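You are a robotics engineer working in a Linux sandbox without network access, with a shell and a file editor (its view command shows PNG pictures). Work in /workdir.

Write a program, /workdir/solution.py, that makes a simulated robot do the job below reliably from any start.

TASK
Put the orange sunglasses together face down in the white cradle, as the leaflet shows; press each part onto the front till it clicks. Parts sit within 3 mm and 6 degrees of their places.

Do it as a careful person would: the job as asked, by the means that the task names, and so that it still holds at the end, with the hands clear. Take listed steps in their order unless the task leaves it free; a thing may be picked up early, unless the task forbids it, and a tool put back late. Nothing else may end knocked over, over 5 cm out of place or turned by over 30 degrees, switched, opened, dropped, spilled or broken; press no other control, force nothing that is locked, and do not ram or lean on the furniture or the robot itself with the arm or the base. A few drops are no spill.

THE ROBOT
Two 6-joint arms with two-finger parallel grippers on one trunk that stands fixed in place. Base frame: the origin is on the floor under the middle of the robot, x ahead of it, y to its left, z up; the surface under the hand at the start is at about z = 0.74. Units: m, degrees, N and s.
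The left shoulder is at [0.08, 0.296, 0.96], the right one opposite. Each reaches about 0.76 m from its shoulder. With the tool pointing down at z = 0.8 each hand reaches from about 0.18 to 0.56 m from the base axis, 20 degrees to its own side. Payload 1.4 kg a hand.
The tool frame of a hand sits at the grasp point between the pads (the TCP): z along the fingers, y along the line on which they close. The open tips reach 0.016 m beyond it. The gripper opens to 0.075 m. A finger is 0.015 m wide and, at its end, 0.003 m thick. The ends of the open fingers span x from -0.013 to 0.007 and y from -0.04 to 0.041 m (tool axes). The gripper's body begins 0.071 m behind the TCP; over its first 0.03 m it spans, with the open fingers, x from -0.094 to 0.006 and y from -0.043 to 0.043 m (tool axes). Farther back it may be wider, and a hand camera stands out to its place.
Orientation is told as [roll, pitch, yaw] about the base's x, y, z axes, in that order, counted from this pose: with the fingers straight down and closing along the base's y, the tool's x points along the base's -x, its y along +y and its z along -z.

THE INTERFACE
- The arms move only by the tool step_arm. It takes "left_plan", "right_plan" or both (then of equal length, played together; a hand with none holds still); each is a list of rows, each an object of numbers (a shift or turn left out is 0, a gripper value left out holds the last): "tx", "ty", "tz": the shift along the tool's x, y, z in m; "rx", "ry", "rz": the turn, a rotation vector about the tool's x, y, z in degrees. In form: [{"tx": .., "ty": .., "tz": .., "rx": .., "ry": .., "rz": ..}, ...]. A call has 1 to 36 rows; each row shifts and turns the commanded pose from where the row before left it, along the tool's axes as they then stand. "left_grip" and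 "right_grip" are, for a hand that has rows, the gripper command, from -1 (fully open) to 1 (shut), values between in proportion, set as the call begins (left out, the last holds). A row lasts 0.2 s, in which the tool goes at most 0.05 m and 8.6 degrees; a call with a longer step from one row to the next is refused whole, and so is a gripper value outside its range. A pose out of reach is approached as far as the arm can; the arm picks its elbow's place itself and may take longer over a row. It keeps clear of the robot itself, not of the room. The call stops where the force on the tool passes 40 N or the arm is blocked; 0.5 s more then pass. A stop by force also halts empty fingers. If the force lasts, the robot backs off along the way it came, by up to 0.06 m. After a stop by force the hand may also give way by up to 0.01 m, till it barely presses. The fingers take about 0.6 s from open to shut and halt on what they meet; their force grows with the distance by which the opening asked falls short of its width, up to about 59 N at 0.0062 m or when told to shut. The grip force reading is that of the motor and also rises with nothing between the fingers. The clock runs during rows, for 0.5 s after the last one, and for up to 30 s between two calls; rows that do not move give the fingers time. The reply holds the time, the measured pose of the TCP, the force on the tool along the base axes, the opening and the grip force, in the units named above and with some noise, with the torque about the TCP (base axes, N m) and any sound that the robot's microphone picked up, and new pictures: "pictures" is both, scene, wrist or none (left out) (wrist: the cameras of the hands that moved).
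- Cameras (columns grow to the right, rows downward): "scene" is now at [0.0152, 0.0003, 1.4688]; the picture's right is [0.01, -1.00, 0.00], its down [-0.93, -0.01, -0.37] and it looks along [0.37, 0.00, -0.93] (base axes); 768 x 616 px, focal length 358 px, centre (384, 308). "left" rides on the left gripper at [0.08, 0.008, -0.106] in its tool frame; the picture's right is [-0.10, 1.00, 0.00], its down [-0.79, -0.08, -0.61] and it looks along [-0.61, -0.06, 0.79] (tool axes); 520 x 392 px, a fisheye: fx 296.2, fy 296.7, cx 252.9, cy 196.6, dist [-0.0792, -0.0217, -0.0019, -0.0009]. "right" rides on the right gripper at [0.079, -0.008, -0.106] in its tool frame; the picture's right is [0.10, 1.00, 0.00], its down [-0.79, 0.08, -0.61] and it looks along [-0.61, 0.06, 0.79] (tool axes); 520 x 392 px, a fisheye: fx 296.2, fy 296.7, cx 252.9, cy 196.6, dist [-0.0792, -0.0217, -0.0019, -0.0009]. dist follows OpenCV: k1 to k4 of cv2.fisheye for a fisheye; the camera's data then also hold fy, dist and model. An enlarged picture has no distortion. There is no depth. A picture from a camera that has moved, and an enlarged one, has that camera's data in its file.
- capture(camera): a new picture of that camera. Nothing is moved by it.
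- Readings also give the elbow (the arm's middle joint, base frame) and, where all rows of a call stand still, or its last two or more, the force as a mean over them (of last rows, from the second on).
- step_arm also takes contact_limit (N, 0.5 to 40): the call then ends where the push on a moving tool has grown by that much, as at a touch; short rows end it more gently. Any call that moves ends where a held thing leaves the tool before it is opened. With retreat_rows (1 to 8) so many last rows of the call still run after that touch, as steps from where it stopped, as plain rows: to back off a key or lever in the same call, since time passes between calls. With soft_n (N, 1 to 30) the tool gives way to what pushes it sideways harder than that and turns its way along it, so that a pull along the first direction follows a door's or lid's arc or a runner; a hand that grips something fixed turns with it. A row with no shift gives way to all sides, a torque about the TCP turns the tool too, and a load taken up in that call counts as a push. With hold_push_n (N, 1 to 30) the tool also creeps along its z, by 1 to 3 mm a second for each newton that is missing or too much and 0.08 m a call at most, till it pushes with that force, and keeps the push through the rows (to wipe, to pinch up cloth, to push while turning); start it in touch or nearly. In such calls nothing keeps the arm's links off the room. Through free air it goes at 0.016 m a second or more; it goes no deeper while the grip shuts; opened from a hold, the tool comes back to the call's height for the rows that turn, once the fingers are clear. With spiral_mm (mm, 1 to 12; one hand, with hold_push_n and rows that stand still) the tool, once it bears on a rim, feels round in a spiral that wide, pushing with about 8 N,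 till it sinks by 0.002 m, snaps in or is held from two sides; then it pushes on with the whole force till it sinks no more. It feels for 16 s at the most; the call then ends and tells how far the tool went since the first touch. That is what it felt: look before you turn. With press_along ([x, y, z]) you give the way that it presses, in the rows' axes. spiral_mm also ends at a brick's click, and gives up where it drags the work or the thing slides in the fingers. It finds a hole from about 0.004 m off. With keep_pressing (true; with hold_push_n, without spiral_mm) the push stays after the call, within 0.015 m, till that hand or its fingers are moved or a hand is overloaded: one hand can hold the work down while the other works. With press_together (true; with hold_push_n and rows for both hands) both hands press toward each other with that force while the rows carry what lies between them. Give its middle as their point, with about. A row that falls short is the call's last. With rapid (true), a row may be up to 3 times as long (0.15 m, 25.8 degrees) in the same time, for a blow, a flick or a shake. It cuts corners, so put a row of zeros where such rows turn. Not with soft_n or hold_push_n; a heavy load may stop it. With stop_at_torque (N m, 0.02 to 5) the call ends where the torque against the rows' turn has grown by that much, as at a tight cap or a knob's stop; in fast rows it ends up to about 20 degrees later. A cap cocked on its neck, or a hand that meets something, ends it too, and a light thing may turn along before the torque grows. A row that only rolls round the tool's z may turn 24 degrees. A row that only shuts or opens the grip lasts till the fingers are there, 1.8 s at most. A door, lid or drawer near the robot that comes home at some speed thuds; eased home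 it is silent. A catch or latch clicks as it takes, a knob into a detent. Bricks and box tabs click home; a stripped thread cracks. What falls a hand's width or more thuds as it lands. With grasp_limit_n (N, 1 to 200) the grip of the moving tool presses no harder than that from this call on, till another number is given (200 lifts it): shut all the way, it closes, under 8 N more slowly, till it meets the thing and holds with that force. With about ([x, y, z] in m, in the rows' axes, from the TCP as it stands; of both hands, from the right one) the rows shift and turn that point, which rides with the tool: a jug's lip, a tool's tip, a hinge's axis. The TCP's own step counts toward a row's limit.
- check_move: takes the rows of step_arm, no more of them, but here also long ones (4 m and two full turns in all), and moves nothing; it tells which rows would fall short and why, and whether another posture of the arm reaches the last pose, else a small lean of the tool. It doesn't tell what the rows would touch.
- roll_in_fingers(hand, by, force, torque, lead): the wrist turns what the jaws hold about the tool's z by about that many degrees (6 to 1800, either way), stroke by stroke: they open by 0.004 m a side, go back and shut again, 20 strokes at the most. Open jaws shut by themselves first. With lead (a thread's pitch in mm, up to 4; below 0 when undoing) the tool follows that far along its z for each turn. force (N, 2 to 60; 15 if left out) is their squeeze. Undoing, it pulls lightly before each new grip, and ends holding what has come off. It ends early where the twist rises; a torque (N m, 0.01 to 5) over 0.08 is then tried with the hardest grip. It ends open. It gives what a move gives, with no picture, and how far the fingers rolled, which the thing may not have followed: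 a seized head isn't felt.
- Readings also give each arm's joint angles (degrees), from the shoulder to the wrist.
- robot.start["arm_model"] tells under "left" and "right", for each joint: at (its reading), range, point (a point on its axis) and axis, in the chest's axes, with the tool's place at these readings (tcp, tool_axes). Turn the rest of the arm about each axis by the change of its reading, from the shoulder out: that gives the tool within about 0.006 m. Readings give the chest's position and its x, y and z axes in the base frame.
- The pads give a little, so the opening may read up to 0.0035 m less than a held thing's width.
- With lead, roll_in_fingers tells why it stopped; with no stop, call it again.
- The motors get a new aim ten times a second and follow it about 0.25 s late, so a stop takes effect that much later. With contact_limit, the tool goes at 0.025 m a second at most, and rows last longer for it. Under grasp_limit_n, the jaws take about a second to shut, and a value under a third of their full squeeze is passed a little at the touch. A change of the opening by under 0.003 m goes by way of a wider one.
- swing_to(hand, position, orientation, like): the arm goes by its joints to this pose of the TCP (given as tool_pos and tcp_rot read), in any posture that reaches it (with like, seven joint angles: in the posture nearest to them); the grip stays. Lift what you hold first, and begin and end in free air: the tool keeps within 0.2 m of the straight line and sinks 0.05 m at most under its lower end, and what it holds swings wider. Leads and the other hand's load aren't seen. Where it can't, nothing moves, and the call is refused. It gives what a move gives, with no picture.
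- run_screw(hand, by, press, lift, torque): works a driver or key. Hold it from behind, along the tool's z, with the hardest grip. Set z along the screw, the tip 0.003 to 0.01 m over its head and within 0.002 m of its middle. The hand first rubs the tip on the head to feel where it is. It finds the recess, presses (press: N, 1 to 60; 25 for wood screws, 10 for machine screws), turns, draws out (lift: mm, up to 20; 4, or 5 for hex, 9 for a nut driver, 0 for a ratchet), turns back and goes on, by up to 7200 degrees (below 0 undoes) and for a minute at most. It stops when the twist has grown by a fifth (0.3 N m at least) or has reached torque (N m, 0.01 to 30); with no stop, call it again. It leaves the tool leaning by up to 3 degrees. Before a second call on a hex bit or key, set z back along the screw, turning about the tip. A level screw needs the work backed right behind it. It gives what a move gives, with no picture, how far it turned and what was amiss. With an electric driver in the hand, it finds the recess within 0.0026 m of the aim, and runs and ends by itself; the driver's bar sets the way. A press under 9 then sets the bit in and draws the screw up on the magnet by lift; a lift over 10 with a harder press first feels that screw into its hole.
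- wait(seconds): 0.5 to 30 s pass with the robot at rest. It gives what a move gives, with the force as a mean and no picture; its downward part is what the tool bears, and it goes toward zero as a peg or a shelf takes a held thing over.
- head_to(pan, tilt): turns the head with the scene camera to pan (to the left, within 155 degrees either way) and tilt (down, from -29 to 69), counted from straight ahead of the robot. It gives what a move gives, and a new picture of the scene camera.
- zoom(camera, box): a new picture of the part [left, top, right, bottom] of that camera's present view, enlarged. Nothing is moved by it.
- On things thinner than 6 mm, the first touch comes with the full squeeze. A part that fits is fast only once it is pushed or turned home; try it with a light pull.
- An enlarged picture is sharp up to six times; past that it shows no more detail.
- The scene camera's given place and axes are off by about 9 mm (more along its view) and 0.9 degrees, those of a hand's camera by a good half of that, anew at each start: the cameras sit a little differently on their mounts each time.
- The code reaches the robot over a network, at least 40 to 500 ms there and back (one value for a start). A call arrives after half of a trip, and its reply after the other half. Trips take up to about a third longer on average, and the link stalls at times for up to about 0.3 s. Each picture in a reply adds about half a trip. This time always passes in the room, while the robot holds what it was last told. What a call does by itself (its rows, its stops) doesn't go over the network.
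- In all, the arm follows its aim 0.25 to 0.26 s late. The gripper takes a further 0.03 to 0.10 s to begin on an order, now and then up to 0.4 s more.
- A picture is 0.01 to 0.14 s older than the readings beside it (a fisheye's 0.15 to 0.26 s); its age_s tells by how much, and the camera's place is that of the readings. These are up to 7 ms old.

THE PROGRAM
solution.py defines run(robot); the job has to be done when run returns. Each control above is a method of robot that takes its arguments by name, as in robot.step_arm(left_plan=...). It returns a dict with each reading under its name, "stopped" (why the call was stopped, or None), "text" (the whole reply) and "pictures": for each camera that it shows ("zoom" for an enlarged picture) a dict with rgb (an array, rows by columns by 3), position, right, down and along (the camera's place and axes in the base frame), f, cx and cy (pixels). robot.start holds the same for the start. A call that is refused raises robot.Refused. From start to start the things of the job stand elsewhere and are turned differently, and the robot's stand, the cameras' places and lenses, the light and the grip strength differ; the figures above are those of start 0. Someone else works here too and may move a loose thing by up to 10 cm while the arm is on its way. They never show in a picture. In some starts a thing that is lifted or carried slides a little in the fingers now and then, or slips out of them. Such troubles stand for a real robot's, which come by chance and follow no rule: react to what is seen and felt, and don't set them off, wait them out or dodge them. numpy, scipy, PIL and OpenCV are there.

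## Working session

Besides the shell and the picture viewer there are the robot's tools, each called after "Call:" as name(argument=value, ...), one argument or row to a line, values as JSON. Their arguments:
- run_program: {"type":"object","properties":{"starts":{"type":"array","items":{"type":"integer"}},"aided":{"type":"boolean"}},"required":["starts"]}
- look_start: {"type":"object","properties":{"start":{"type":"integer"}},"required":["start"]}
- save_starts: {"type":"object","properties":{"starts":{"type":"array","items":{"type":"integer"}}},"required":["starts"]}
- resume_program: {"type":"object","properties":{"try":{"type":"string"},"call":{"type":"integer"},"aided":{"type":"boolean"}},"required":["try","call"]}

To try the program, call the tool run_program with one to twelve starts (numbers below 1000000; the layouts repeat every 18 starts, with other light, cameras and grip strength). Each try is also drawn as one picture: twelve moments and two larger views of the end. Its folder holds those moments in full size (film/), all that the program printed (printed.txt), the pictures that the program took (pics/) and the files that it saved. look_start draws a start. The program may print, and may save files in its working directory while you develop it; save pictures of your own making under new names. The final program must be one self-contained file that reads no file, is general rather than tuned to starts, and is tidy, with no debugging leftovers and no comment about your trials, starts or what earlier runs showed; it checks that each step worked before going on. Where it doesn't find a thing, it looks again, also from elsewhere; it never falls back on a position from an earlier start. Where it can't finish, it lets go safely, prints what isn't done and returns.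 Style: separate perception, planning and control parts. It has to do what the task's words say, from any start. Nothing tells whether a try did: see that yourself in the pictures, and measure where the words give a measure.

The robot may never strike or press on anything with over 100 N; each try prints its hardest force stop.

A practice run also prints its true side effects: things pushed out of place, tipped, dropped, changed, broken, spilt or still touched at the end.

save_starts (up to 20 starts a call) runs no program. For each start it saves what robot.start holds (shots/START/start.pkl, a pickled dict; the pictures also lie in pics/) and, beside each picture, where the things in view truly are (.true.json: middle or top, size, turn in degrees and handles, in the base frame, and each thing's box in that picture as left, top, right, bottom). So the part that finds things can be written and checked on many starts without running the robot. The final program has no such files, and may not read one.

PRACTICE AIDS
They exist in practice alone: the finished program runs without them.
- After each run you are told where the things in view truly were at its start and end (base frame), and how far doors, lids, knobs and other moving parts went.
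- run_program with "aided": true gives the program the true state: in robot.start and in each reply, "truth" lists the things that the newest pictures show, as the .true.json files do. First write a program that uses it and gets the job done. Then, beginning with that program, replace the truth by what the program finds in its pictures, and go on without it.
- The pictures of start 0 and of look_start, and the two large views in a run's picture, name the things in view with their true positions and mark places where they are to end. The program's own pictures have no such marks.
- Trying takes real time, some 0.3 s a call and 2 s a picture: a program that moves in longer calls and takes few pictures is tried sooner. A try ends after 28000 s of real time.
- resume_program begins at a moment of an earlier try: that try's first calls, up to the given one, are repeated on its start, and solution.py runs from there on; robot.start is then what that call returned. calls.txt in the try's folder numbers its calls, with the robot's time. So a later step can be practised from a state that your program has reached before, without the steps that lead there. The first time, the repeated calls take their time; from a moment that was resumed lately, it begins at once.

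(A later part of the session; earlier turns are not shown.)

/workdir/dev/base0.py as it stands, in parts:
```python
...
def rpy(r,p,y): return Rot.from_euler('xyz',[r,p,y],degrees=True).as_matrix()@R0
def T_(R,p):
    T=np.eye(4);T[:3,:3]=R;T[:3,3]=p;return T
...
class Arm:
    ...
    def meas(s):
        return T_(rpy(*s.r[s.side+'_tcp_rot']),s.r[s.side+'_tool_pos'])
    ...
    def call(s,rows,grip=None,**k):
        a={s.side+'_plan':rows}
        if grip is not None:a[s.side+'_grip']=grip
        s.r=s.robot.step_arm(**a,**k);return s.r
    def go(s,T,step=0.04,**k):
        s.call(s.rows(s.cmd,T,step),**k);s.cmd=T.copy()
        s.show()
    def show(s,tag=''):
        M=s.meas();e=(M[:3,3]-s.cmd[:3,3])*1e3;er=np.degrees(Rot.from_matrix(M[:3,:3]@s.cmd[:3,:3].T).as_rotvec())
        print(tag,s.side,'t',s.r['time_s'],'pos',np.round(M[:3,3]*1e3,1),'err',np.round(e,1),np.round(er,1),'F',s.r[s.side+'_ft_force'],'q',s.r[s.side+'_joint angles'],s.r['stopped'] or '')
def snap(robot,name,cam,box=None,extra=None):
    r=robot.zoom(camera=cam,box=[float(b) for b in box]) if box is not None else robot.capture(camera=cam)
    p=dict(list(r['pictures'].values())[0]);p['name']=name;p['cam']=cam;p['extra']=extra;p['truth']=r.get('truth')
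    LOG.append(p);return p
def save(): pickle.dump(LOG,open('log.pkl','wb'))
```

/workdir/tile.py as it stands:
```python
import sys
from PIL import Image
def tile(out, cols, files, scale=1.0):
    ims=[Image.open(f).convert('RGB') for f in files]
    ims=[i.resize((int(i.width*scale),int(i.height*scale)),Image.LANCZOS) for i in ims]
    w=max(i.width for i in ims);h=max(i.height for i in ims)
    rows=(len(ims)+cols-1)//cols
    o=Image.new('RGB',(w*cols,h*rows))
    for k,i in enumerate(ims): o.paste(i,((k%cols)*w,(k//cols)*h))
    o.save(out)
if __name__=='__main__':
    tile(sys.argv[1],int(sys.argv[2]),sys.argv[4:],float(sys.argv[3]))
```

```bash
cd /workdir; D=$(ls -d runs/*|tail -1); ls $D $D/pics; cat $D/printed.txt | cut -c1-220
```

```text
runs/004_start0:
calls.txt
film
film.png
log.pkl
pics
printed.txt
solution.py

runs/004_start0/pics:
000_left.json
000_left.png
000_right.json
000_right.png
000_scene.json
000_scene.png
002_left.json
002_left.png
003_zoom.json
003_zoom.png
005_left.json
005_left.png
006_zoom.json
006_zoom.png
065_left.json
065_left.png
066_zoom.json
066_zoom.png
067_scene.json
067_scene.png
068_zoom.json
068_zoom.png
/workdir/runs/004_start0 ['.link', 'solution.py', 'printed.txt', 'pics'] 2
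 left t 2.5 pos [462.3  55.8 882.5] err [ 0.3  0.8 -2.5] [-0.2 -0.6 -0.3] F [-3.8, 1.7, -1.3] q [28.7, 65.0, 0.0, 26.9, 87.5, 90.1, 28.4] 
 left t 3.9 pos [454.9  58.9 807.6] err [-7.1  3.9  2.6] [ 0.9  1.3 -0.1] F [-1.3, 0.9, 0.8] q [28.8, 63.8, 0.0, 46.7, 71.0, 90.1, 28.7] 
time_s: 3.9
left_tool_pos: [0.4549, 0.0589, 0.8076]
left_tcp_rot: [0.9, 1.3, -0.1]
left_ft_force: [-1.3, 0.9, 0.8]
left_ft_torque: [0.03, 0.05, -0.03]
left_opening: 0.0751
left_grip_force: 0.1
left_joint angles: [28.8, 63.8, 0.0, 46.7, 71.0, 90.1, 28.7]
left_elbow: [0.2851, 0.1759, 1.0771]
right_tool_pos: [0.2845, -0.4198, 0.9612]
right_tcp_rot: [-0.2, 0.6, -0.6]
right_ft_force: [-0.7, -0.1, 0.0]
right_ft_torque: [0.01, 0.01, 0.03]
right_opening: 0.0751
right_grip_force: 0.1
right_joint angles: [-23.9, 5.5, 0.0, 103.2, 71.8, 90.4, -23.3]
right_elbow: [0.101, -0.3179, 1.2228]
left joints allow a turn about the tool's z of: [150.0, -90.0]
chest position: [0.0, -0.0001, 0.96]
chest axes: [[1.0, 0.0, 0.0], [0.0, 1.0, 0.0], [0.0, 0.0, 1.0]]
head pan, tilt: [0.3, 68.3]
still left t 5.4 pos [462.2  55.  806.4] err [0.2 0.  1.4] [-0.  -0.2 -0.1] F [0.8, -0.3, 0.8] q [28.8, 64.2, 0.0, 46.0, 69.6, 90.1, 28.7] 
 left t 6.2 pos [462.7  55.2 806.4] err [0.2 0.2 1.4] [-0.  -0.2 -0.1] F [-7.3, 2.9, 0.1] q [28.7, 64.2, 0.0, 45.9, 69.7, 90.1, 28.7] 
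 left t 7.0 pos [464.   54.5 806.1] err [ 1.  -0.5  1.1] [-0.1 -0.4 -0.1] F [-7.4, 3.7, -0.6] q [28.8, 64.5, 0.0, 45.4, 69.7, 90.1, 28.7] 
 left t 7.9 pos [465.4  54.6 806.1] err [ 1.9 -0.4  1.1] [-0.2 -0.5 -0. ] F [0.7, 0.5, 0.8] q [28.7, 64.8, 0.0, 44.8, 69.9, 90.1, 28.7] 
 left t 8.7 pos [465.4  54.7 806. ] err [ 1.4 -0.3  1. ] [-0.2 -0.5 -0. ] F [-4.2, 1.1, 1.6] q [28.7, 64.8, 0.0, 44.7, 69.9, 90.1, 28.7] 
 left t 9.6 pos [466.2  54.8 805.8] err [ 1.7 -0.2  0.8] [-0.2 -0.5 -0. ] F [-8.2, 3.7, 0.0] q [28.6, 65.0, 0.0, 44.4, 70.0, 90.1, 28.7] 
 left t 10.4 pos [467.2  54.2 806.7] err [ 2.2 -0.8  1.7] [-0.2 -0.6  0.1] F [-7.7, 3.9, 0.3] q [28.6, 65.3, 0.0, 43.7, 70.4, 90.1, 28.7] 
 left t 11.2 pos [467.7  54.2 806.2] err [ 2.2 -0.8  1.2] [-0.2 -0.6  0.1] F [-7.8, 4.7, 0.0] q [28.6, 65.5, 0.0, 43.3, 70.5, 90.1, 28.7] 
 left t 12.1 pos [467.7  54.3 806.2] err [ 1.7 -0.7  1.2] [-0.2 -0.6  0.1] F [-6.5, 3.8, -0.4] q [28.6, 65.5, 0.0, 43.3, 70.5, 90.1, 28.6] 
 left t 12.8 pos [467.9  54.2 806.2] err [ 2.4 -0.8  1.2] [-0.2 -0.6  0.1] F [-6.6, 4.1, -0.1] q [28.6, 65.6, 0.0, 43.3, 70.5, 90.1, 28.6] 
 left t 13.6 pos [467.8  54.2 806.3] err [ 2.8 -0.8  1.3] [-0.2 -0.6  0.1] F [-3.6, 1.8, 0.1] q [28.6, 65.5, 0.0, 43.3, 70.6, 90.1, 28.6] 
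 left t 14.4 pos [465.6  55.1 805.2] err [1.1 0.1 0.2] [ 0.  -0.2  0.1] F [3.4, -2.0, 0.7] q [28.6, 65.4, 0.0, 43.9, 70.5, 90.1, 28.6] 
 left t 15.2 pos [465.3  55.1 805. ] err [1.3 0.1 0. ] [ 0.  -0.2  0. ] F [3.1, -2.1, 0.9] q [28.6, 65.4, 0.0, 44.0, 70.4, 90.1, 28.7] 
 left t 16.0 pos [464.7  55.5 804.3] err [ 1.2  0.5 -0.7] [ 0.1 -0.1  0. ] F [4.5, -3.1, -0.1] q [28.6, 65.3, 0.0, 44.2, 70.4, 90.1, 28.7] 
 left t 16.8 pos [464.6  55.5 804.3] err [ 1.6  0.5 -0.7] [ 0.1 -0.1  0. ] F [3.0, -2.4, -0.7] q [28.6, 65.3, 0.0, 44.2, 70.4, 90.1, 28.7] 
 left t 17.6 pos [462.3  56.7 802.7] err [-0.2  1.7 -2.3] [ 0.3  0.4 -0. ] F [7.5, -3.4, -0.7] q [28.6, 65.2, 0.0, 45.0, 70.3, 90.1, 28.7] 
 left t 18.4 pos [461.2  56.6 802.1] err [-0.8  1.6 -2.9] [ 0.3  0.5 -0. ] F [7.9, -4.5, -1.1] q [28.7, 65.0, 0.0, 45.4, 70.2, 90.1, 28.7] 
 left t 19.2 pos [461.3  56.5 802.2] err [-0.7  1.  -2.8] [ 0.3  0.4 -0. ] F [8.0, -4.1, -1.0] q [28.7, 65.0, 0.0, 45.4, 70.1, 90.1, 28.7] 
 left t 20.1 pos [461.6  56.9 802.3] err [-0.4  0.9 -2.7] [ 0.3  0.4 -0. ] F [3.7, -2.3, -1.9] q [28.6, 65.0, 0.0, 45.3, 70.2, 90.1, 28.6] 
 left t 20.9 pos [461.1  57.5 802.1] err [-0.9  1.  -2.9] [0.4 0.5 0.1] F [7.1, -4.6, -0.5] q [28.6, 64.8, 0.0, 45.9, 69.9, 90.1, 28.6] 
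 left t 21.8 pos [460.9  57.6 802.3] err [-1.1  0.6 -2.7] [0.4 0.5 0.1] F [7.3, -4.5, -1.4] q [28.6, 64.7, 0.0, 46.0, 69.9, 90.1, 28.6] 
 left t 22.5 pos [460.9  57.6 802.4] err [-1.1  0.1 -2.6] [0.4 0.5 0.1] F [7.1, -3.7, -0.9] q [28.6, 64.7, 0.0, 46.0, 69.9, 90.1, 28.6] 
 left t 23.3 pos [460.9  58.8 802.7] err [-1.1  0.8 -2.3] [0.4 0.5 0.1] F [7.7, -5.5, 0.5] q [28.5, 64.5, 0.0, 46.4, 69.8, 90.1, 28.6] 
 left t 24.1 pos [460.6  59.7 802.2] err [-1.4  1.2 -2.8] [0.4 0.6 0.2] F [5.9, -3.3, -0.5] q [28.4, 64.3, 0.0, 46.8, 69.6, 90.1, 28.6] 
 left t 24.9 pos [460.9  59.7 802.1] err [-1.1  0.7 -2.9] [0.4 0.5 0.2] F [7.5, -3.9, -0.4] q [28.4, 64.3, 0.0, 46.9, 69.5, 90.1, 28.6] 
 left t 25.8 pos [460.9  59.8 802.1] err [-1.1  1.3 -2.9] [0.4 0.5 0.2] F [7.0, -3.2, -0.1] q [28.4, 64.3, 0.0, 46.9, 69.5, 90.1, 28.6] 
 left t 26.6 pos [460.8  59.2 802.1] err [-1.2  1.2 -2.9] [0.4 0.5 0.2] F [-1.0, -0.5, -1.9] q [28.5, 64.3, 0.0, 46.8, 69.5, 90.1, 28.6] 
 left t 27.4 pos [460.8  59.2 802.3] err [-1.2  1.7 -2.7] [0.4 0.5 0.2] F [0.5, -0.2, -2.5] q [28.5, 64.3, 0.0, 46.8, 69.5, 90.1, 28.6] 
 left t 28.2 pos [460.7  58.5 802.5] err [-1.3  1.5 -2.5] [0.3 0.4 0.1] F [-1.4, 1.4, -1.6] q [28.5, 64.3, 0.0, 46.7, 69.5, 90.1, 28.6] 
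 left t 29.0 pos [461.4  57.4 803.4] err [-0.6  0.9 -1.6] [0.2 0.2 0.1] F [-3.6, 1.8, -0.8] q [28.6, 64.4, 0.0, 46.4, 69.5, 90.1, 28.6] 
 left t 29.8 pos [462.2  57.2 803.9] err [ 0.2  1.2 -1.1] [0.1 0.1 0.1] F [-2.7, 1.5, -0.6] q [28.6, 64.4, 0.0, 46.2, 69.6, 90.1, 28.6] 
 left t 30.6 pos [462.3  57.2 804. ] err [ 0.3  1.7 -1. ] [0.1 0.1 0.1] F [-3.2, 2.4, -1.2] q [28.6, 64.4, 0.0, 46.1, 69.6, 90.1, 28.6] 
 left t 31.4 pos [462.2  56.  804.2] err [ 0.2  1.  -0.8] [0.1 0.  0. ] F [-3.7, 2.2, -0.3] q [28.7, 64.4, 0.0, 46.0, 69.6, 90.1, 28.6] 
 left t 32.2 pos [462.2  56.  804.2] err [ 0.2  1.  -1.3] [0.1 0.  0. ] F [-4.2, 2.2, -0.9] q [28.7, 64.4, 0.0, 46.0, 69.6, 90.1, 28.6] 
 left t 33.0 pos [462.3  55.9 804.4] err [ 0.3  0.9 -1.6] [ 0.1 -0.  -0.1] F [-4.3, 2.2, -1.0] q [28.7, 64.4, 0.0, 46.0, 69.6, 90.1, 28.6] 
 left t 33.8 pos [463.1  55.4 805.3] err [ 1.1  0.4 -1.2] [-0.  -0.2 -0.1] F [-3.6, 2.3, -0.5] q [28.7, 64.4, 0.0, 45.8, 69.6, 90.1, 28.6] 
 left t 34.6 pos [463.1  55.4 805.3] err [ 1.1  0.4 -1.7] [-0.  -0.2 -0.1] F [-3.1, 2.0, -0.1] q [28.7, 64.4, 0.0, 45.8, 69.6, 90.1, 28.6] 
 left t 35.4 pos [463.1  55.3 805.7] err [ 1.1  0.3 -1.8] [-0.  -0.2 -0.1] F [-2.6, 2.4, -1.6] q [28.7, 64.4, 0.0, 45.7, 69.7, 90.1, 28.6] 
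 left t 36.2 pos [463.3  55.3 806.7] err [ 1.3  0.3 -1.3] [ 0.  -0.2  0. ] F [-3.0, 1.2, -1.7] q [28.7, 64.4, 0.0, 45.4, 69.9, 90.1, 28.6] 
 left t 37.0 pos [463.4  55.2 806.8] err [ 1.4  0.2 -1.7] [ 0.  -0.2  0. ] F [-2.6, 2.1, -0.9] q [28.7, 64.4, 0.0, 45.4, 69.9, 90.1, 28.6] 
 left t 37.8 pos [463.4  55.4 807. ] err [ 1.4  0.4 -2. ] [ 0.  -0.2  0. ] F [-1.2, 1.2, -1.0] q [28.7, 64.4, 0.0, 45.4, 69.9, 90.1, 28.6] 
 left t 38.6 pos [463.4  55.4 807. ] err [ 1.4  0.4 -1.5] [ 0.  -0.2  0. ] F [-1.1, 1.6, -1.9] q [28.7, 64.4, 0.0, 45.4, 69.9, 90.1, 28.6] 
 left t 39.4 pos [463.5  55.5 807. ] err [ 1.5  0.5 -1. ] [ 0.  -0.2  0. ] F [1.2, -0.6, -0.8] q [28.7, 64.4, 0.0, 45.4, 69.9, 90.1, 28.6] 
 left t 40.2 pos [463.5  55.  807. ] err [ 1.5  0.  -0.5] [-0.1 -0.3 -0.1] F [-4.1, 2.7, -0.6] q [28.7, 64.5, 0.0, 45.2, 70.0, 90.1, 28.6] 
 left t 41.0 pos [463.7  55.1 806.9] err [ 1.7  0.1 -0.1] [-0.1 -0.3 -0. ] F [-3.6, 1.2, 0.1] q [28.7, 64.5, 0.0, 45.2, 70.0, 90.1, 28.6] 
 left t 41.8 pos [463.8  55.3 806.7] err [1.8 0.3 0.2] [-0.1 -0.3 -0. ] F [-3.3, 2.3, 0.1] q [28.7, 64.5, 0.0, 45.2, 69.9, 90.1, 28.6] 
 left t 42.6 pos [463.8  55.3 806.7] err [1.8 0.3 0.7] [-0.1 -0.3 -0. ] F [-3.3, 2.2, 0.7] q [28.7, 64.5, 0.0, 45.2, 69.9, 90.1, 28.6] 
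 left t 43.4 pos [463.8  55.4 806.5] err [1.8 0.4 1. ] [-0.1 -0.3 -0. ] F [-1.8, 0.4, 1.4] q [28.7, 64.5, 0.0, 45.3, 69.9, 90.1, 28.6] 
 left t 44.2 pos [464.   55.6 806.4] err [2.  0.6 1.4] [-0.1 -0.3 -0. ] F [-1.8, 0.7, 0.9] q [28.7, 64.5, 0.0, 45.3, 69.9, 90.1, 28.6] 
time_s: 46.0
left_tool_pos: [0.4645, 0.0556, 0.806]
left_tcp_rot: [-0.1, -0.3, 0.0]
left_ft_force: [-2.3, 0.6, 0.8]
left_mean force: [-3.15, 1.63, 0.61]
left_ft_torque: [0.05, 0.0, -0.03]
left_opening: 0.0
left_grip_force: 45.3
left_joint angles: [28.6, 64.7, 0.0, 45.0, 70.0, 90.0, 28.7]
left_elbow: [0.2869, 0.1761, 1.073]
right_tool_pos: [0.2846, -0.4198, 0.9612]
right_tcp_rot: [-0.2, 0.6, -0.6]
right_ft_force: [1.3, 0.0, -0.2]
right_mean force: [0.0, 0.03, 0.05]
right_ft_torque: [0.01, 0.02, -0.01]
right_opening: 0.0751
right_grip_force: 0.1
right_joint angles: [-23.9, 5.5, 0.0, 103.2, 71.8, 90.4, -23.3]
right_elbow: [0.101, -0.3179, 1.2228]
left joints allow a turn about the tool's z of: [150.0, -90.0]
chest position: [0.0, -0.0001, 0.96]
chest axes: [[1.0, 0.0, 0.0], [0.0, 1.0, 0.0], [0.0, 0.0, 1.0]]
head pan, tilt: [0.3, 68.3]
```

```bash
cd /workdir; P=runs/004_start0/pics; python3 tile.py pics/t1.png 3 1 $P/002_left.png $P/005_left.png $P/065_left.png $P/003_zoom.png $P/006_zoom.png $P/066_zoom.png; cat $P/006_zoom.json; echo; cat $P/005_left.json; echo; cat $P/066_zoom.json; python3 -c "
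import pickle
L=pickle.load(open('runs/004_start0/log.pkl','rb'))
print([p['rgb'].shape for p in L]); print(L[2]['truth'])"
```

```text
{"position": [0.3788, 0.0638, 0.9117], "right": [0.0994, 0.995, 0.0058], "down": [0.7915, -0.0826, 0.6055], "along": [0.603, -0.0557, -0.7958], "f": 338.9, "cx": 242.6, "cy": 346.4, "age_s": 0.18}
{"position": [0.3781, 0.0646, 0.9127], "right": [0.0996, 0.9949, 0.009], "down": [0.7957, -0.0851, 0.5998], "along": [0.5975, -0.0527, -0.8001], "f": 296.2, "cx": 252.9, "cy": 196.6, "fy": 296.7, "dist": [-0.0792, -0.0217, -0.0019, -0.0009], "model": "fisheye", "age_s": 0.173}
{"position": [0.3841, 0.0628, 0.9115], "right": [0.0962, 0.9954, -0.0017], "down": [0.7836, -0.0748, 0.6167], "along": [0.6137, -0.0607, -0.7871], "f": 1033.9, "cx": 232.1, "cy": 388.3, "age_s": 0.16}[(392, 520, 3), (520, 520, 3), (392, 520, 3), (520, 520, 3), (392, 520, 3), (520, 520, 3), (616, 768, 3), (616, 768, 3)]
[{'name': 'frame front', 'centre': [0.533, 0.283, 0.771], 'size': [0.147, 0.056, 0.014], 'yaw': -83.0, 'tilt': 0, 'foot_top_z': [0.764, 0.778]}, {'name': 'sun lens', 'centre': [0.328, 0.321, 0.766], 'size': [0.052, 0.041, 0.004], 'yaw': -62.0, 'tilt': 0, 'foot_top_z': [0.764, 0.768]}, {'name': 'sun lens', 'centre': [0.371, 0.242, 0.766], 'size': [0.052, 0.041, 0.004], 'yaw': -62.0, 'tilt': 0, 'foot_top_z': [0.764, 0.768]}, {'name': 'nose pad', 'centre': [0.365, -0.057, 0.746], 'size': [0.021, 0.028, 0.013], 'yaw': 61.0, 'tilt': 0, 'foot_top_z': [0.74, 0.753]}, {'name': 'brow bar', 'centre': [0.561, 0.12, 0.746], 'size': [0.085, 0.009, 0.012], 'yaw': 107.0, 'tilt': 0, 'foot_top_z': [0.74, 0.752]}, {'name': 'temple arm', 'centre': [0.478, -0.18, 0.82], 'size': [0.005, 0.03, 0.139], 'yaw': -94.0, 'tilt': 0, 'foot_top_z': [0.751, 0.89]}, {'name': 'temple arm',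 'centre': [0.474, -0.24, 0.82], 'size': [0.005, 0.03, 0.139], 'yaw': -94.0, 'tilt': 0, 'foot_top_z': [0.751, 0.89]}, {'name': 'frame rest', 'centre': [0.53, 0.283, 0.752], 'size': [0.15, 0.08, 0.024], 'yaw': -83.0, 'tilt': 0, 'foot_top_z': [0.74, 0.764]}, {'name': 'lens holder', 'centre': [0.349, 0.281, 0.752], 'size': [0.16, 0.05, 0.024], 'yaw': -62.0, 'tilt': 0, 'foot_top_z': [0.74, 0.764]}, {'name': 'temple holder', 'centre': [0.485, -0.21, 0.75], 'size': [0.11, 0.06, 0.02], 'yaw': -94.0, 'tilt': 0, 'foot_top_z': [0.74, 0.76]}, {'name': 'leaflet', 'centre': [0.752, -0.045, 0.873], 'size': [0.42, 0.193, 0.265], 'yaw': -89.0, 'tilt': 0, 'foot_top_z': [0.74, 1.005]}]
```

View /workdir/pics/t1.png

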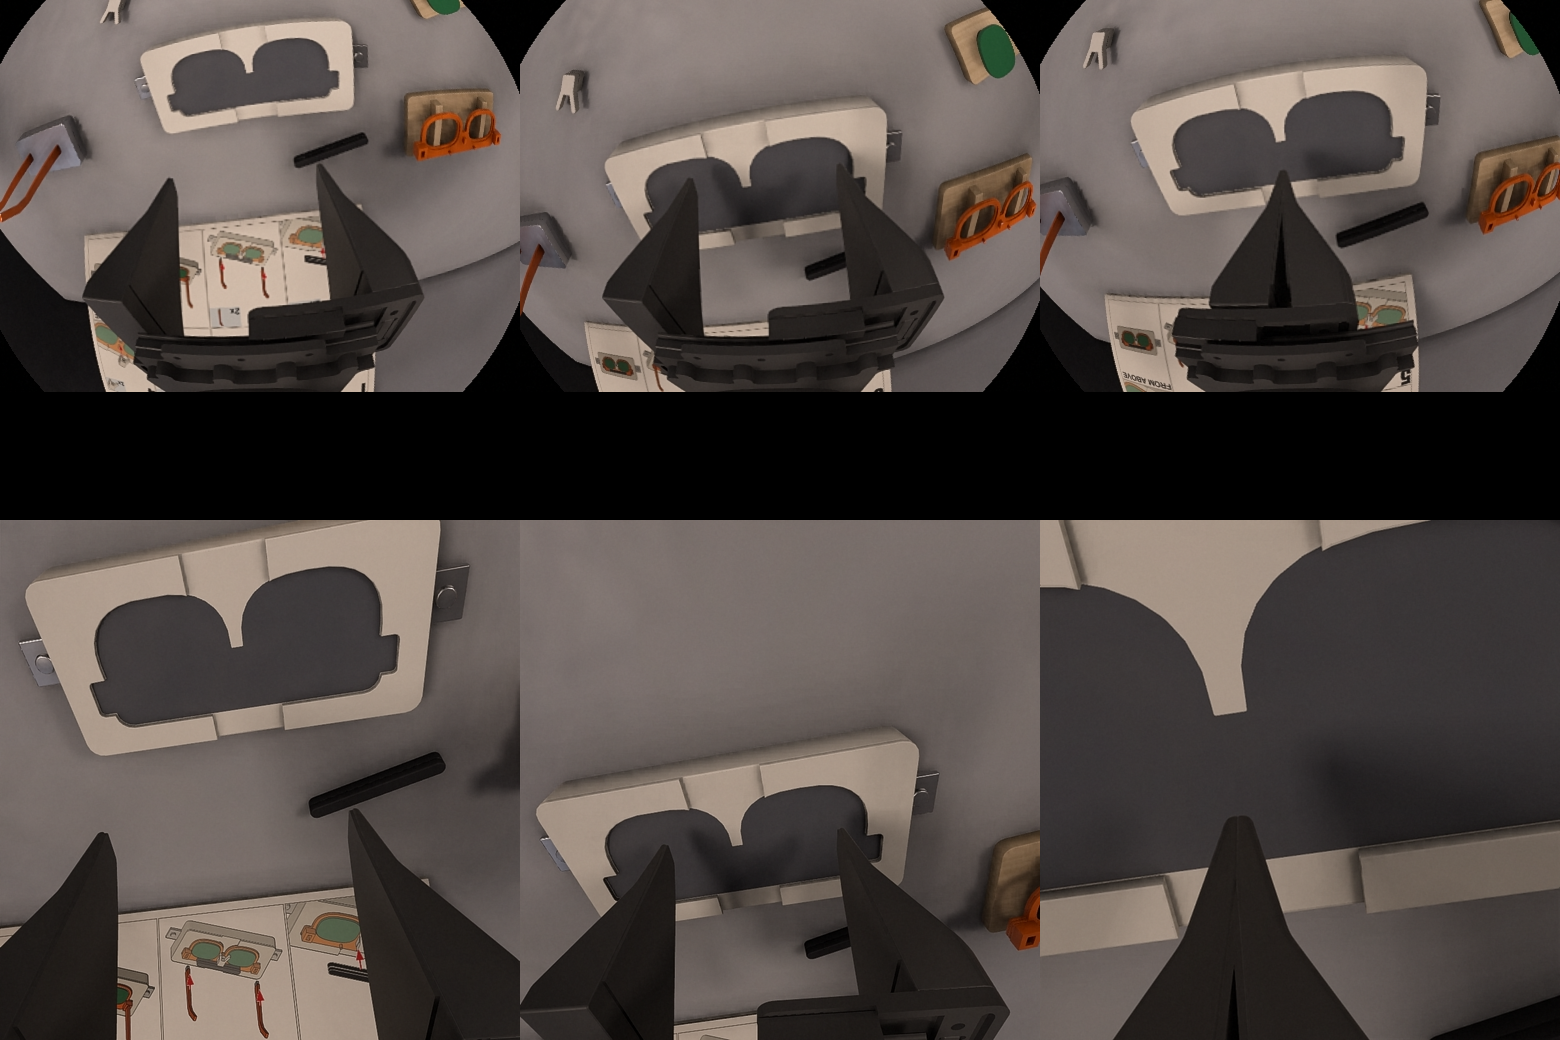

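```bash
cd /workdir; cat >> dev/base0.py <<'E'
class Kin:
    def __init__(s,start,side):
        m=start['arm_model'][side];k=[0,1,3,4,5,6];c=np.array(start['chest position']);A=np.array(start['chest axes']).T
        s.at=np.array(m['at'])[k];s.rng=np.array(m['range'])[k]
        s.pt=np.array(m['point'])[k]@A.T+c;s.ax=np.array(m['axis'])[k]@A.T;s.ax/=np.linalg.norm(s.ax,axis=1)[:,None]
        s.T0=T_(Rot.from_matrix(A@np.array(m['tool_axes']).T).as_matrix(),A@np.array(m['tcp'])+c)
    def fk(s,q):
        T=np.eye(4);ax=[];pt=[]
        Rs=Rot.from_rotvec(s.ax*np.radians(q-s.at)[:,None]).as_matrix()
        for i in range(6):
            ax.append(T[:3,:3]@s.ax[i]);pt.append(T[:3,:3]@s.pt[i]+T[:3,3])
            T=T@T_(Rs[i],s.pt[i]-Rs[i]@s.pt[i])
        T=T@s.T0;ax=np.array(ax)
        return T,np.vstack([np.cross(ax,T[:3,3]-np.array(pt)).T,ax.T])
    def ik(s,G,q=None):
        q=s.at.copy() if q is None else q.copy()
        for _ in range(60):
            T,J=s.fk(q);e=np.r_[G[:3,3]-T[:3,3],Rot.from_matrix(G[:3,:3]@T[:3,:3].T).as_rotvec()]
            if np.abs(e).max()<2e-4:return q
            d=np.degrees(np.linalg.solve(J.T@J+1e-5*np.eye(6),J.T@e));d*=min(1,20/np.abs(d).max())
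            q=np.clip(q+d,s.rng[:,0]+2,s.rng[:,1]-2)
        return None
def cam_T(p):
    return T_(Rot.from_matrix(np.array([p['right'],p['down'],p['along']]).T).as_matrix(),p['position'])
def fish(p,X):
    X=np.atleast_2d(X);r=np.hypot(X[:,0],X[:,1]);th=np.arctan2(r,X[:,2]);k=p['dist']
    d=th*(1+k[0]*th**2+k[1]*th**4+k[2]*th**6+k[3]*th**8)/np.maximum(r,1e-9)
    return np.c_[p['cx']+p['f']*X[:,0]*d,p['cy']+p['fy']*X[:,1]*d]
E
cat dev/base0.py - > solution.py <<'E'
import cv2
def run(robot):
    A={s:Arm(robot,s) for s in('left','right')};K={s:Kin(robot.start,s) for s in A}
    P=robot.start['pictures'];X={s:np.linalg.inv(A[s].meas())@cam_T(P[s]) for s in A}
    print(X)
    def colour_box(p,fn,c,rad):
        hsv=cv2.cvtColor(p['rgb'],cv2.COLOR_RGB2HSV).astype(int)
        m=fn(hsv).astype(np.uint8);n,lab,st,ce=cv2.connectedComponentsWithStats(m)
        ok=[i for i in range(1,n) if st[i,4]>60]
        if not ok:return c
        i=min(ok,key=lambda i:np.linalg.norm(ce[i]-c))
        return st[i,:2]+st[i,2:4]/2 if np.linalg.norm(ce[i]-c)<rad else c
    def view(s,name,C,yaw,pitch,d,half,details=(),fn=None,ray=-14):
        R=Rot.from_euler('z',yaw,degrees=True).as_matrix()@rpy(0,pitch,0)
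        v=X[s][:3,3]+X[s][:3,:3]@np.array([0,np.sin(np.radians(ray)),np.cos(np.radians(ray))])*d
        G=T_(R,np.array(C)-R@v)
        low=min((G@[x,y,z,1])[2] for x,y,z in[(0,.04,.016),(0,-.04,.016),(-.094,.043,-.071),(-.094,-.043,-.071),(.1,0,-.1)])
        if K[s].ik(G) is None or low<0.80: print('skip',name,yaw,pitch,low);return
        a=A[s];U=a.cmd.copy();U[2,3]=max(U[2,3],G[2,3],0.84);V=G.copy();V[2,3]=U[2,3]
        if np.linalg.norm(a.cmd[:2,3]-G[:2,3])>0.15: U[2,3]=V[2,3]=max(U[2,3],0.90)
        rows=a.rows(a.cmd,U)+a.rows(U,V)+a.rows(V,G,0.02)
        while rows: a.call(rows[:36]);rows=rows[36:]
        a.cmd=G;a.call([{}]*6)
        p=snap(robot,name+'_fish',s,extra=a.r['text']);Tc=np.linalg.inv(cam_T(p))
        c=fish(p,(Tc@[*C,1])[:3])[0];off=colour_box(p,fn,c,70)-c if fn else 0
        h=half/d*296
        for k,(Q,hh) in enumerate([(C,h)]+[(np.array(C)+q,w/d*296) for q,w in details]):
            u=fish(p,(Tc@[*Q,1])[:3])[0]+off
            b=[max(0,u[0]-hh),max(0,u[1]-hh),min(520,u[0]+hh),min(392,u[1]+hh)]
            if b[2]-b[0]>20 and b[3]-b[1]>20: snap(robot,name+('' if k==0 else '_d'),s,b,extra=(yaw,pitch))
    orange=lambda h:(h[...,0]<16)&(h[...,1]>190)&(h[...,2]>50)
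    green=lambda h:(h[...,0]>50)&(h[...,0]<90)&(h[...,1]>90)
    white=lambda h:(h[...,1]<60)&(h[...,2]>150)
    F=[0.533,0.283,0.771];det=[([0,0.05,0],0.03),([0,0,0],0.03),([0,-0.05,0],0.03)]
    for yaw,pitch,d in[(7,0,.2),(7,20,.2),(7,-30,.22),(70,0,.2),(-70,0,.2),(100,-15,.22),(-100,-15,.22)]:
        view('left','front',F,yaw,pitch,d,0.085,det if abs(yaw)<80 else (),orange)
    for yaw,pitch,d in[(28,0,.19),(28,-30,.22),(-62,0,.19),(-62,-30,.22)]:
        view('left','lens',[0.371,0.242,0.766],yaw,pitch,d,0.035,(),green)
    for yaw,pitch,d in[(0,0,.22),(0,-30,.24),(-90,0,.22),(-120,-15,.24),(50,0,.22)]:
        view('left','cradle',[0.44,0.05,0.765],yaw,pitch,d,0.11,[([0,0.05,0],0.05),([0,-0.05,0],0.05)] if yaw==0 else ())
    for yaw,pitch,d in[(17,0,.2),(-73,0,.2),(0,-30,.24)]:
        view('left','bar',[0.561,0.12,0.746],yaw,pitch,d,0.06)
    A['left'].go(T_(rpy(0,0,0),[0.33,0.4,0.95]))
    A['right'].go(T_(rpy(0,0,0),[0.28,-0.1,0.95]))
    for yaw,pitch,d in[(-29,0,.2),(61,0,.2),(61,20,.2),(140,0,.2),(20,-30,.24),(-29,-35,.25)]:
        view('right','pad',[0.365,-0.057,0.746],yaw,pitch,d,0.028,(),white)
    A['right'].go(T_(rpy(0,0,0),[0.28,-0.1,0.95]))
    A['right'].go(T_(rpy(0,0,0),[0.30,-0.2,0.95]))
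    for yaw,pitch,d in[(-4,-30,.27),(-4,-55,.27),(50,-40,.27)]:
        view('right','temple',[0.478,-0.21,0.825],yaw,pitch,d,0.085,[([0,0.03,0.04],.035),([0,0.03,-0.04],.035)])
    save()
E
```

```text
(no output)
```

Call:
run_program(
  starts=[0],
)

```text
start 0: the program ran to its end; ended at 123 s after 122 calls; force stops 0; side effects: none; picture: runs/005_start0/film.png
truly, at the start (base frame, m): frame front middle [0.533, 0.283, 0.771], turned -83.0 degrees; sun lens middle [0.328, 0.321, 0.766], turned -62.0 degrees; sun lens middle [0.371, 0.242, 0.766], turned -62.0 degrees; nose pad middle [0.365, -0.057, 0.746], turned 61.0 degrees; brow bar middle [0.561, 0.12, 0.746], turned 107.0 degrees; temple arm middle [0.478, -0.18, 0.82], turned -94.0 degrees; temple arm middle [0.474, -0.24, 0.82], turned -94.0 degrees; lens holder middle [0.349, 0.281, 0.752], turned -62.0 degrees; frame rest middle [0.53, 0.283, 0.752], turned -83.0 degrees; temple holder middle [0.485, -0.21, 0.75], turned -94.0 degrees
truly, at the end (base frame, m): frame front middle [0.533, 0.283, 0.771], turned -83.0 degrees; sun lens middle [0.328, 0.321, 0.766], turned -62.0 degrees; sun lens middle [0.371, 0.242, 0.766], turned -62.0 degrees; nose pad middle [0.365, -0.057, 0.746], turned 61.0 degrees; brow bar middle [0.561, 0.12, 0.746], turned 107.0 degrees; temple arm middle [0.478, -0.18, 0.82], turned -94.0 degrees; temple arm middle [0.474, -0.24, 0.82], turned -94.0 degrees; temple holder middle [0.485, -0.21, 0.75], turned -94.0 degrees; lens holder middle [0.349, 0.281, 0.752], turned -62.0 degrees; leaflet middle [0.752, -0.045, 0.873], turned -89.0 degrees
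{'left': array([[-9.65476440e-02, -7.86330715e-01, -6.10215175e-01,
         7.99153976e-02],
       [ 9.95328345e-01, -7.61548375e-02, -5.93458184e-02,
         7.30556023e-03],
       [ 1.94602340e-04, -6.13094159e-01,  7.90009819e-01,
        -1.05535624e-01],
       [ 0.00000000e+00,  0.00000000e+00,  0.00000000e+00,
         1.00000000e+00]]), 'right': array([[ 9.76469210e-02, -7.87019409e-01, -6.09151483e-01,
         7.99490014e-02],
       [ 9.95221107e-01,  7.73207372e-02,  5.96359968e-02,
        -6.89542184e-03],
       [ 1.65354837e-04, -6.12063685e-01,  7.90808459e-01,
        -1.05845171e-01],
       [ 0.00000000e+00,  0.00000000e+00,  0.00000000e+00,
         1.00000000e+00]])}
skip front 7 20 0.8288881390394508
skip bar 17 0 0.8074371860492524
skip bar -73 0 0.8074371860492524
 left t 76.2 pos [ 235.9  479.1 1063.5] err [-94.1  79.1 113.5] [ 3.9 -8.2 27.3] F [-1.3, -2.2, -3.7] q [-43.2, -0.6, 0.0, 85.0, 86.7, 89.3, -15.8] 
 right t 78.7 pos [ 278.6 -101.6  949.7] err [-1.4 -1.6 -0.3] [0.4 0.2 1.2] F [-2.4, -2.7, -0.6] q [37.0, 12.9, 0.0, 97.2, 70.0, 89.5, 35.7] 
skip pad 61 20 0.8036025551446003
 right t 107.6 pos [286.4 -99.  947.9] err [ 6.4  1.  -2.1] [ 0.3 -1.8 -1.8] F [-3.3, -2.1, -1.4] q [36.9, 12.9, 0.0, 97.2, 68.3, 90.9, 38.7] 
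 right t 108.8 pos [ 299.9 -198.6  949.8] err [-0.1  1.4 -0.2] [-0.1  0.3 -1.5] F [3.6, 0.8, 0.4] q [19.4, 7.1, 0.0, 104.0, 69.3, 90.0, 20.9]
```

```bash
cd /workdir; cat > dev/sheet.py <<'E'
import sys,pickle,numpy as np,cv2
from PIL import Image
def sheet(ims,labels,out,cols,size):
    T=[]
    for im,l in zip(ims,labels):
        s=size/max(im.shape[:2]);im=cv2.resize(im,None,fx=s,fy=s,interpolation=cv2.INTER_AREA if s<1 else cv2.INTER_CUBIC)
        t=np.zeros((size,size,3),np.uint8);t[:im.shape[0],:im.shape[1]]=im[:size,:size]
        cv2.putText(t,str(l),(3,14),0,0.45,(255,255,0),1);T.append(t)
    while len(T)%cols:T.append(np.zeros_like(T[0]))
    Image.fromarray(np.vstack([np.hstack(T[i:i+cols]) for i in range(0,len(T),cols)])).save(out)
if __name__=='__main__':
    L=pickle.load(open(sys.argv[1],'rb'));cols=int(sys.argv[2]);size=int(sys.argv[3])
    idx=[int(a) for a in sys.argv[4:]] or [i for i,p in enumerate(L) if 'fish' not in p['name']]
    sheet([L[i]['rgb'] for i in idx],[f"{i} {L[i]['name']}" for i in idx],'/workdir/pics/t1.png',cols,size)
E
python3 dev/sheet.py runs/005_start0/log.pkl 8 200
```

```text
(no output)
```

View /workdir/pics/t1.png

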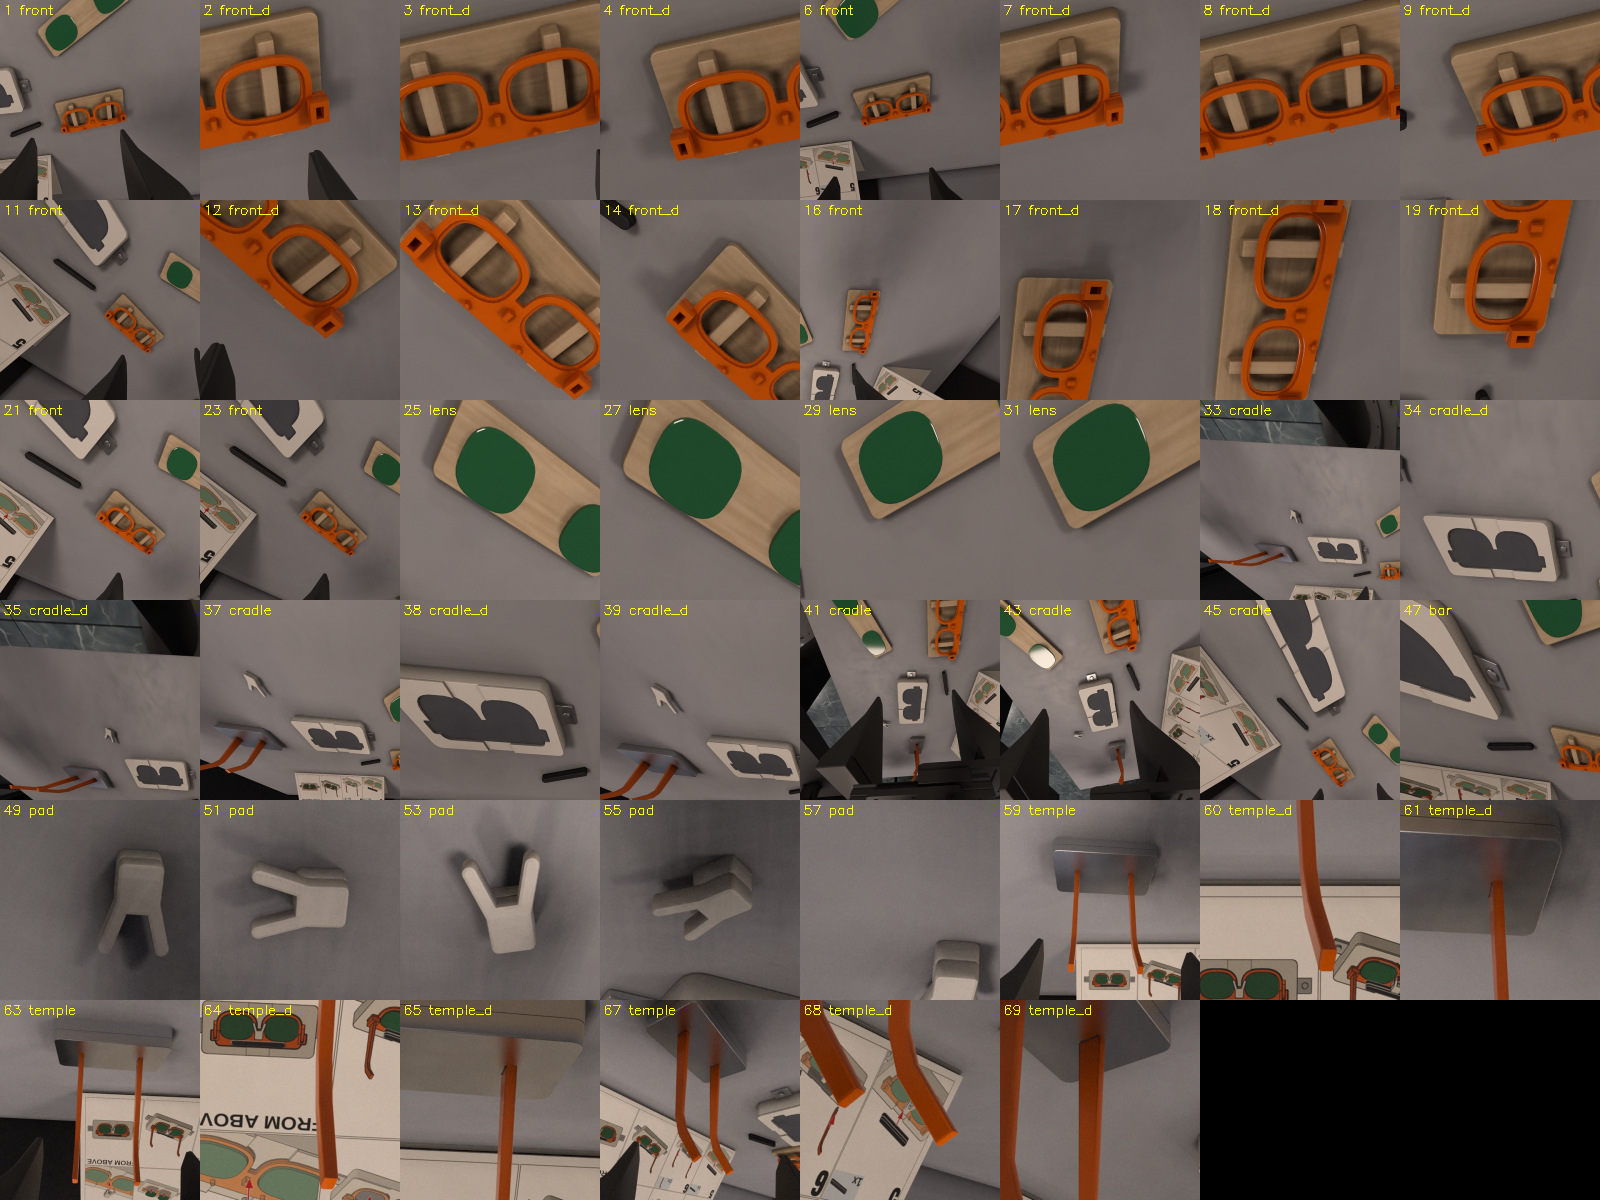

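```bash
cd /workdir; python3 -c "
import pickle
L=pickle.load(open('runs/005_start0/log.pkl','rb'))
for i,p in enumerate(L):
    if 'fish' in p['name']:
        t=p['extra'].split('\n');s=p['cam']
        print(i,p['name'],[x.split(': ')[1] for x in t if x.startswith(s+'_tool') or x.startswith(s+'_tcp') or x.startswith(s+'_joint')],L[i+1]['extra'],[x for x in t if not any(x.startswith(k) for k in('left','right','time','chest','head'))])
"; head -12 runs/005_start0/calls.txt
```

```text
0 front_fish ['[0.4217, 0.257, 0.9972]', '[0.2, -1.0, 3.7]', '[5.8, 31.2, 0.0, 60.6, 87.2, 90.4, 9.5]'] (7, 0) []
5 front_fish ['[0.3645, 0.2535, 0.9956]', '[-0.1, -29.7, 2.6]', '[10.5, -9.4, 0.0, 111.8, 48.6, 96.3, 11.4]'] (7, -30) []
10 front_fish ['[0.4209, 0.2566, 0.9969]', '[-0.8, -0.9, 65.4]', '[0.7, 23.4, 0.0, 72.3, 83.2, 90.5, 66.1]'] (70, 0) []
15 front_fish ['[0.4205, 0.2585, 0.9959]', '[0.0, 0.5, -73.4]', '[12.8, 25.5, 0.0, 69.7, 85.0, 90.4, -60.6]'] (-70, 0) []
20 front_fish ['[0.4238, 0.229, 1.0059]', '[3.2, -13.3, 62.0]', '[10.8, 25.4, 0.0, 66.2, 87.6, 103.7, 73.0]'] (100, -15) []
22 front_fish ['[0.423, 0.2308, 1.0046]', '[3.0, -13.6, 65.5]', '[10.6, 24.9, 0.0, 67.2, 87.5, 103.9, 76.3]'] (-100, -15) []
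24 lens_fish ['[0.4229, 0.231, 1.0049]', '[2.9, -13.6, 65.5]', '[10.5, 24.9, 0.0, 67.2, 87.6, 103.9, 76.3]'] (28, 0) []
26 lens_fish ['[0.4225, 0.2308, 1.007]', '[2.7, -13.8, 65.5]', '[10.6, 24.5, 0.0, 67.2, 87.6, 104.0, 76.3]'] (28, -30) []
28 lens_fish ['[0.4368, 0.2618, 0.9977]', '[-5.3, -0.9, 11.6]', '[2.1, 33.6, 0.0, 56.8, 87.4, 85.1, 13.7]'] (-62, 0) []
30 lens_fish ['[0.4365, 0.2624, 0.9991]', '[-5.3, -0.9, 11.6]', '[2.0, 33.7, 0.0, 56.4, 87.8, 85.0, 13.6]'] (-62, -30) []
32 cradle_fish ['[0.4361, 0.2625, 0.9991]', '[-5.4, -0.8, 11.6]', '[1.9, 33.6, 0.0, 56.6, 87.8, 85.0, 13.6]'] (0, 0) []
36 cradle_fish ['[0.3719, 0.249, 0.9923]', '[-6.7, -29.9, 14.3]', '[9.3, -9.1, 0.0, 112.7, 46.2, 95.2, 20.4]'] (0, -30) []
40 cradle_fish ['[0.444, 0.269, 0.9999]', '[0.8, -6.6, -78.1]', '[8.2, 26.8, 0.0, 65.9, 84.2, 84.1, -69.7]'] (-90, 0) []
42 cradle_fish ['[0.4527, 0.2891, 1.0059]', '[1.7, -12.5, -93.7]', '[2.6, 27.1, 0.0, 63.7, 87.7, 77.5, -90.7]'] (-120, -15) []
44 cradle_fish ['[0.4408, 0.235, 0.9932]', '[-0.8, -2.0, 75.9]', '[4.1, 26.5, 0.0, 68.4, 83.9, 91.8, 79.9]'] (50, 0) []
46 bar_fish ['[0.4568, 0.3289, 0.9721]', '[1.2, -31.8, 26.1]', '[-0.6, 10.1, 0.0, 97.9, 43.3, 104.2, 22.1]'] (0, -30) []
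48 pad_fish ['[0.3636, -0.0573, 0.8261]', '[0.1, 0.3, -28.6]', '[32.8, 36.9, 0.0, 91.4, 51.8, 89.7, 61.4]'] (-29, 0) []
50 pad_fish ['[0.3647, -0.0573, 0.8264]', '[0.2, 0.0, 60.2]', '[40.6, 41.7, 0.0, 83.2, 55.3, 89.8, -19.6]'] (61, 0) []
52 pad_fish ['[0.3643, -0.0573, 0.8244]', '[0.2, -0.3, 139.3]', '[44.9, 32.5, 0.0, 99.2, 48.7, 89.7, -94.3]'] (140, 0) []
54 pad_fish ['[0.2973, -0.0853, 0.8359]', '[-0.1, -29.6, 20.6]', '[45.5, 5.8, 0.0, 135.7, 11.3, 102.1, 22.0]'] (20, -30) []
56 pad_fish ['[0.2869, -0.0165, 0.8354]', '[0.1, -34.5, -28.8]', '[60.5, 26.4, 0.0, 107.1, 45.9, 124.5, 89.0]'] (-29, -35) []
58 temple_fish ['[0.3807, -0.2072, 0.933]', '[0.2, -29.6, -3.8]', '[19.0, -1.4, 0.0, 118.7, 35.0, 100.8, 20.1]'] (-4, -30) []
62 temple_fish ['[0.3444, -0.2048, 0.8813]', '[-0.4, -54.5, -3.3]', '[30.4, -16.6, 0.0, 157.2, -9.9, 117.2, 21.2]'] (-4, -55) []
66 temple_fish ['[0.4083, -0.3004, 0.9158]', '[-0.1, -40.0, 49.3]', '[-10.5, 4.1, 0.0, 119.0, 33.9, 56.3, -52.7]'] (50, -40) []
1 1.5 s step_arm
2 3.3 s step_arm
3 3.4 s capture
4 3.6 s zoom
5 3.7 s zoom
6 3.8 s zoom
7 4.0 s zoom
8 5.8 s step_arm
9 7.7 s step_arm
10 7.7 s capture
11 7.9 s zoom
12 8.1 s zoom
```

```bash
cd /workdir; cat >> dev/base0.py <<'E'
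def path_rows(a,poses):
    rows=[];A=a.cmd
    for B in poses: rows+=a.rows(A,B,0.045,8.0);A=B
    return rows
def joints(a): return np.array(a.r[a.side+'_joint angles'])[[0,1,3,4,5,6]]
def travel(a,K,G,settle=4,lift=0.86):
    q0=K.ik(a.cmd,joints(a));q1=K.ik(G,np.array([0,30,80,50,90,0.]))
    if q0 is None:q0=joints(a)
    n=max(2,int(np.ceil(max(np.abs(q1-q0).max()/6,np.linalg.norm(G[:3,3]-a.cmd[:3,3])/0.03))))
    poses=[K.fk(q0+(q1-q0)*i/n)[0] for i in range(1,n)]+[G]
    rows=path_rows(a,poses)+[{}]*settle
    while rows:
        a.call(rows[:36]);rows=rows[36:]
        if a.r['stopped']:print('STOP',a.r['stopped'])
    a.cmd=G.copy()
E
python3 - <<'E'
s=open('/workdir/solution.py').read()
s=s[s.index('import cv2\ndef run'):]
a=s.index("        a=A[s];U=");b=s.index("        p=snap(robot,name+'_fish'")
s=s[:a]+"        a=A[s];travel(a,K[s],G);a.call([{}]*3);a.show(name);print('   fk',np.round((K[s].fk(joints(a))[0]-a.meas())[:3,3]*1e3,1))\n"+s[b:]
s=s.replace("    print(X)\n","")
s=s.replace("K[s].ik(G) is None","K[s].ik(G,np.array([0,30,80,50,90,0.])) is None")
s=s.replace("A['left'].go(T_(rpy(0,0,0),[0.33,0.4,0.95]))","travel(A['left'],K['left'],T_(rpy(0,0,0),[0.33,0.4,0.95]))")
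s=s[:s.index("    A['right'].go(")]+"    save()\n"
s=s.replace("[(7,0,.2),(7,20,.2),(7,-30,.22),(70,0,.2),(-70,0,.2),(100,-15,.22),(-100,-15,.22)]","[(7,0,.2),(7,-35,.22),(70,0,.2),(-70,0,.2),(-100,-25,.22),(100,-25,.22)]")
s=s.replace("[(17,0,.2),(-73,0,.2),(0,-30,.24)]","[(17,-15,.21),(-73,-10,.21),(0,-35,.25),(-73,-35,.25)]").replace("[0.44,0.05,0.765]","[0.46,0.04,0.765]")
open('/workdir/solution.py','w').write(open('/workdir/dev/base0.py').read()+s)
E
```

```text
(no output)
```

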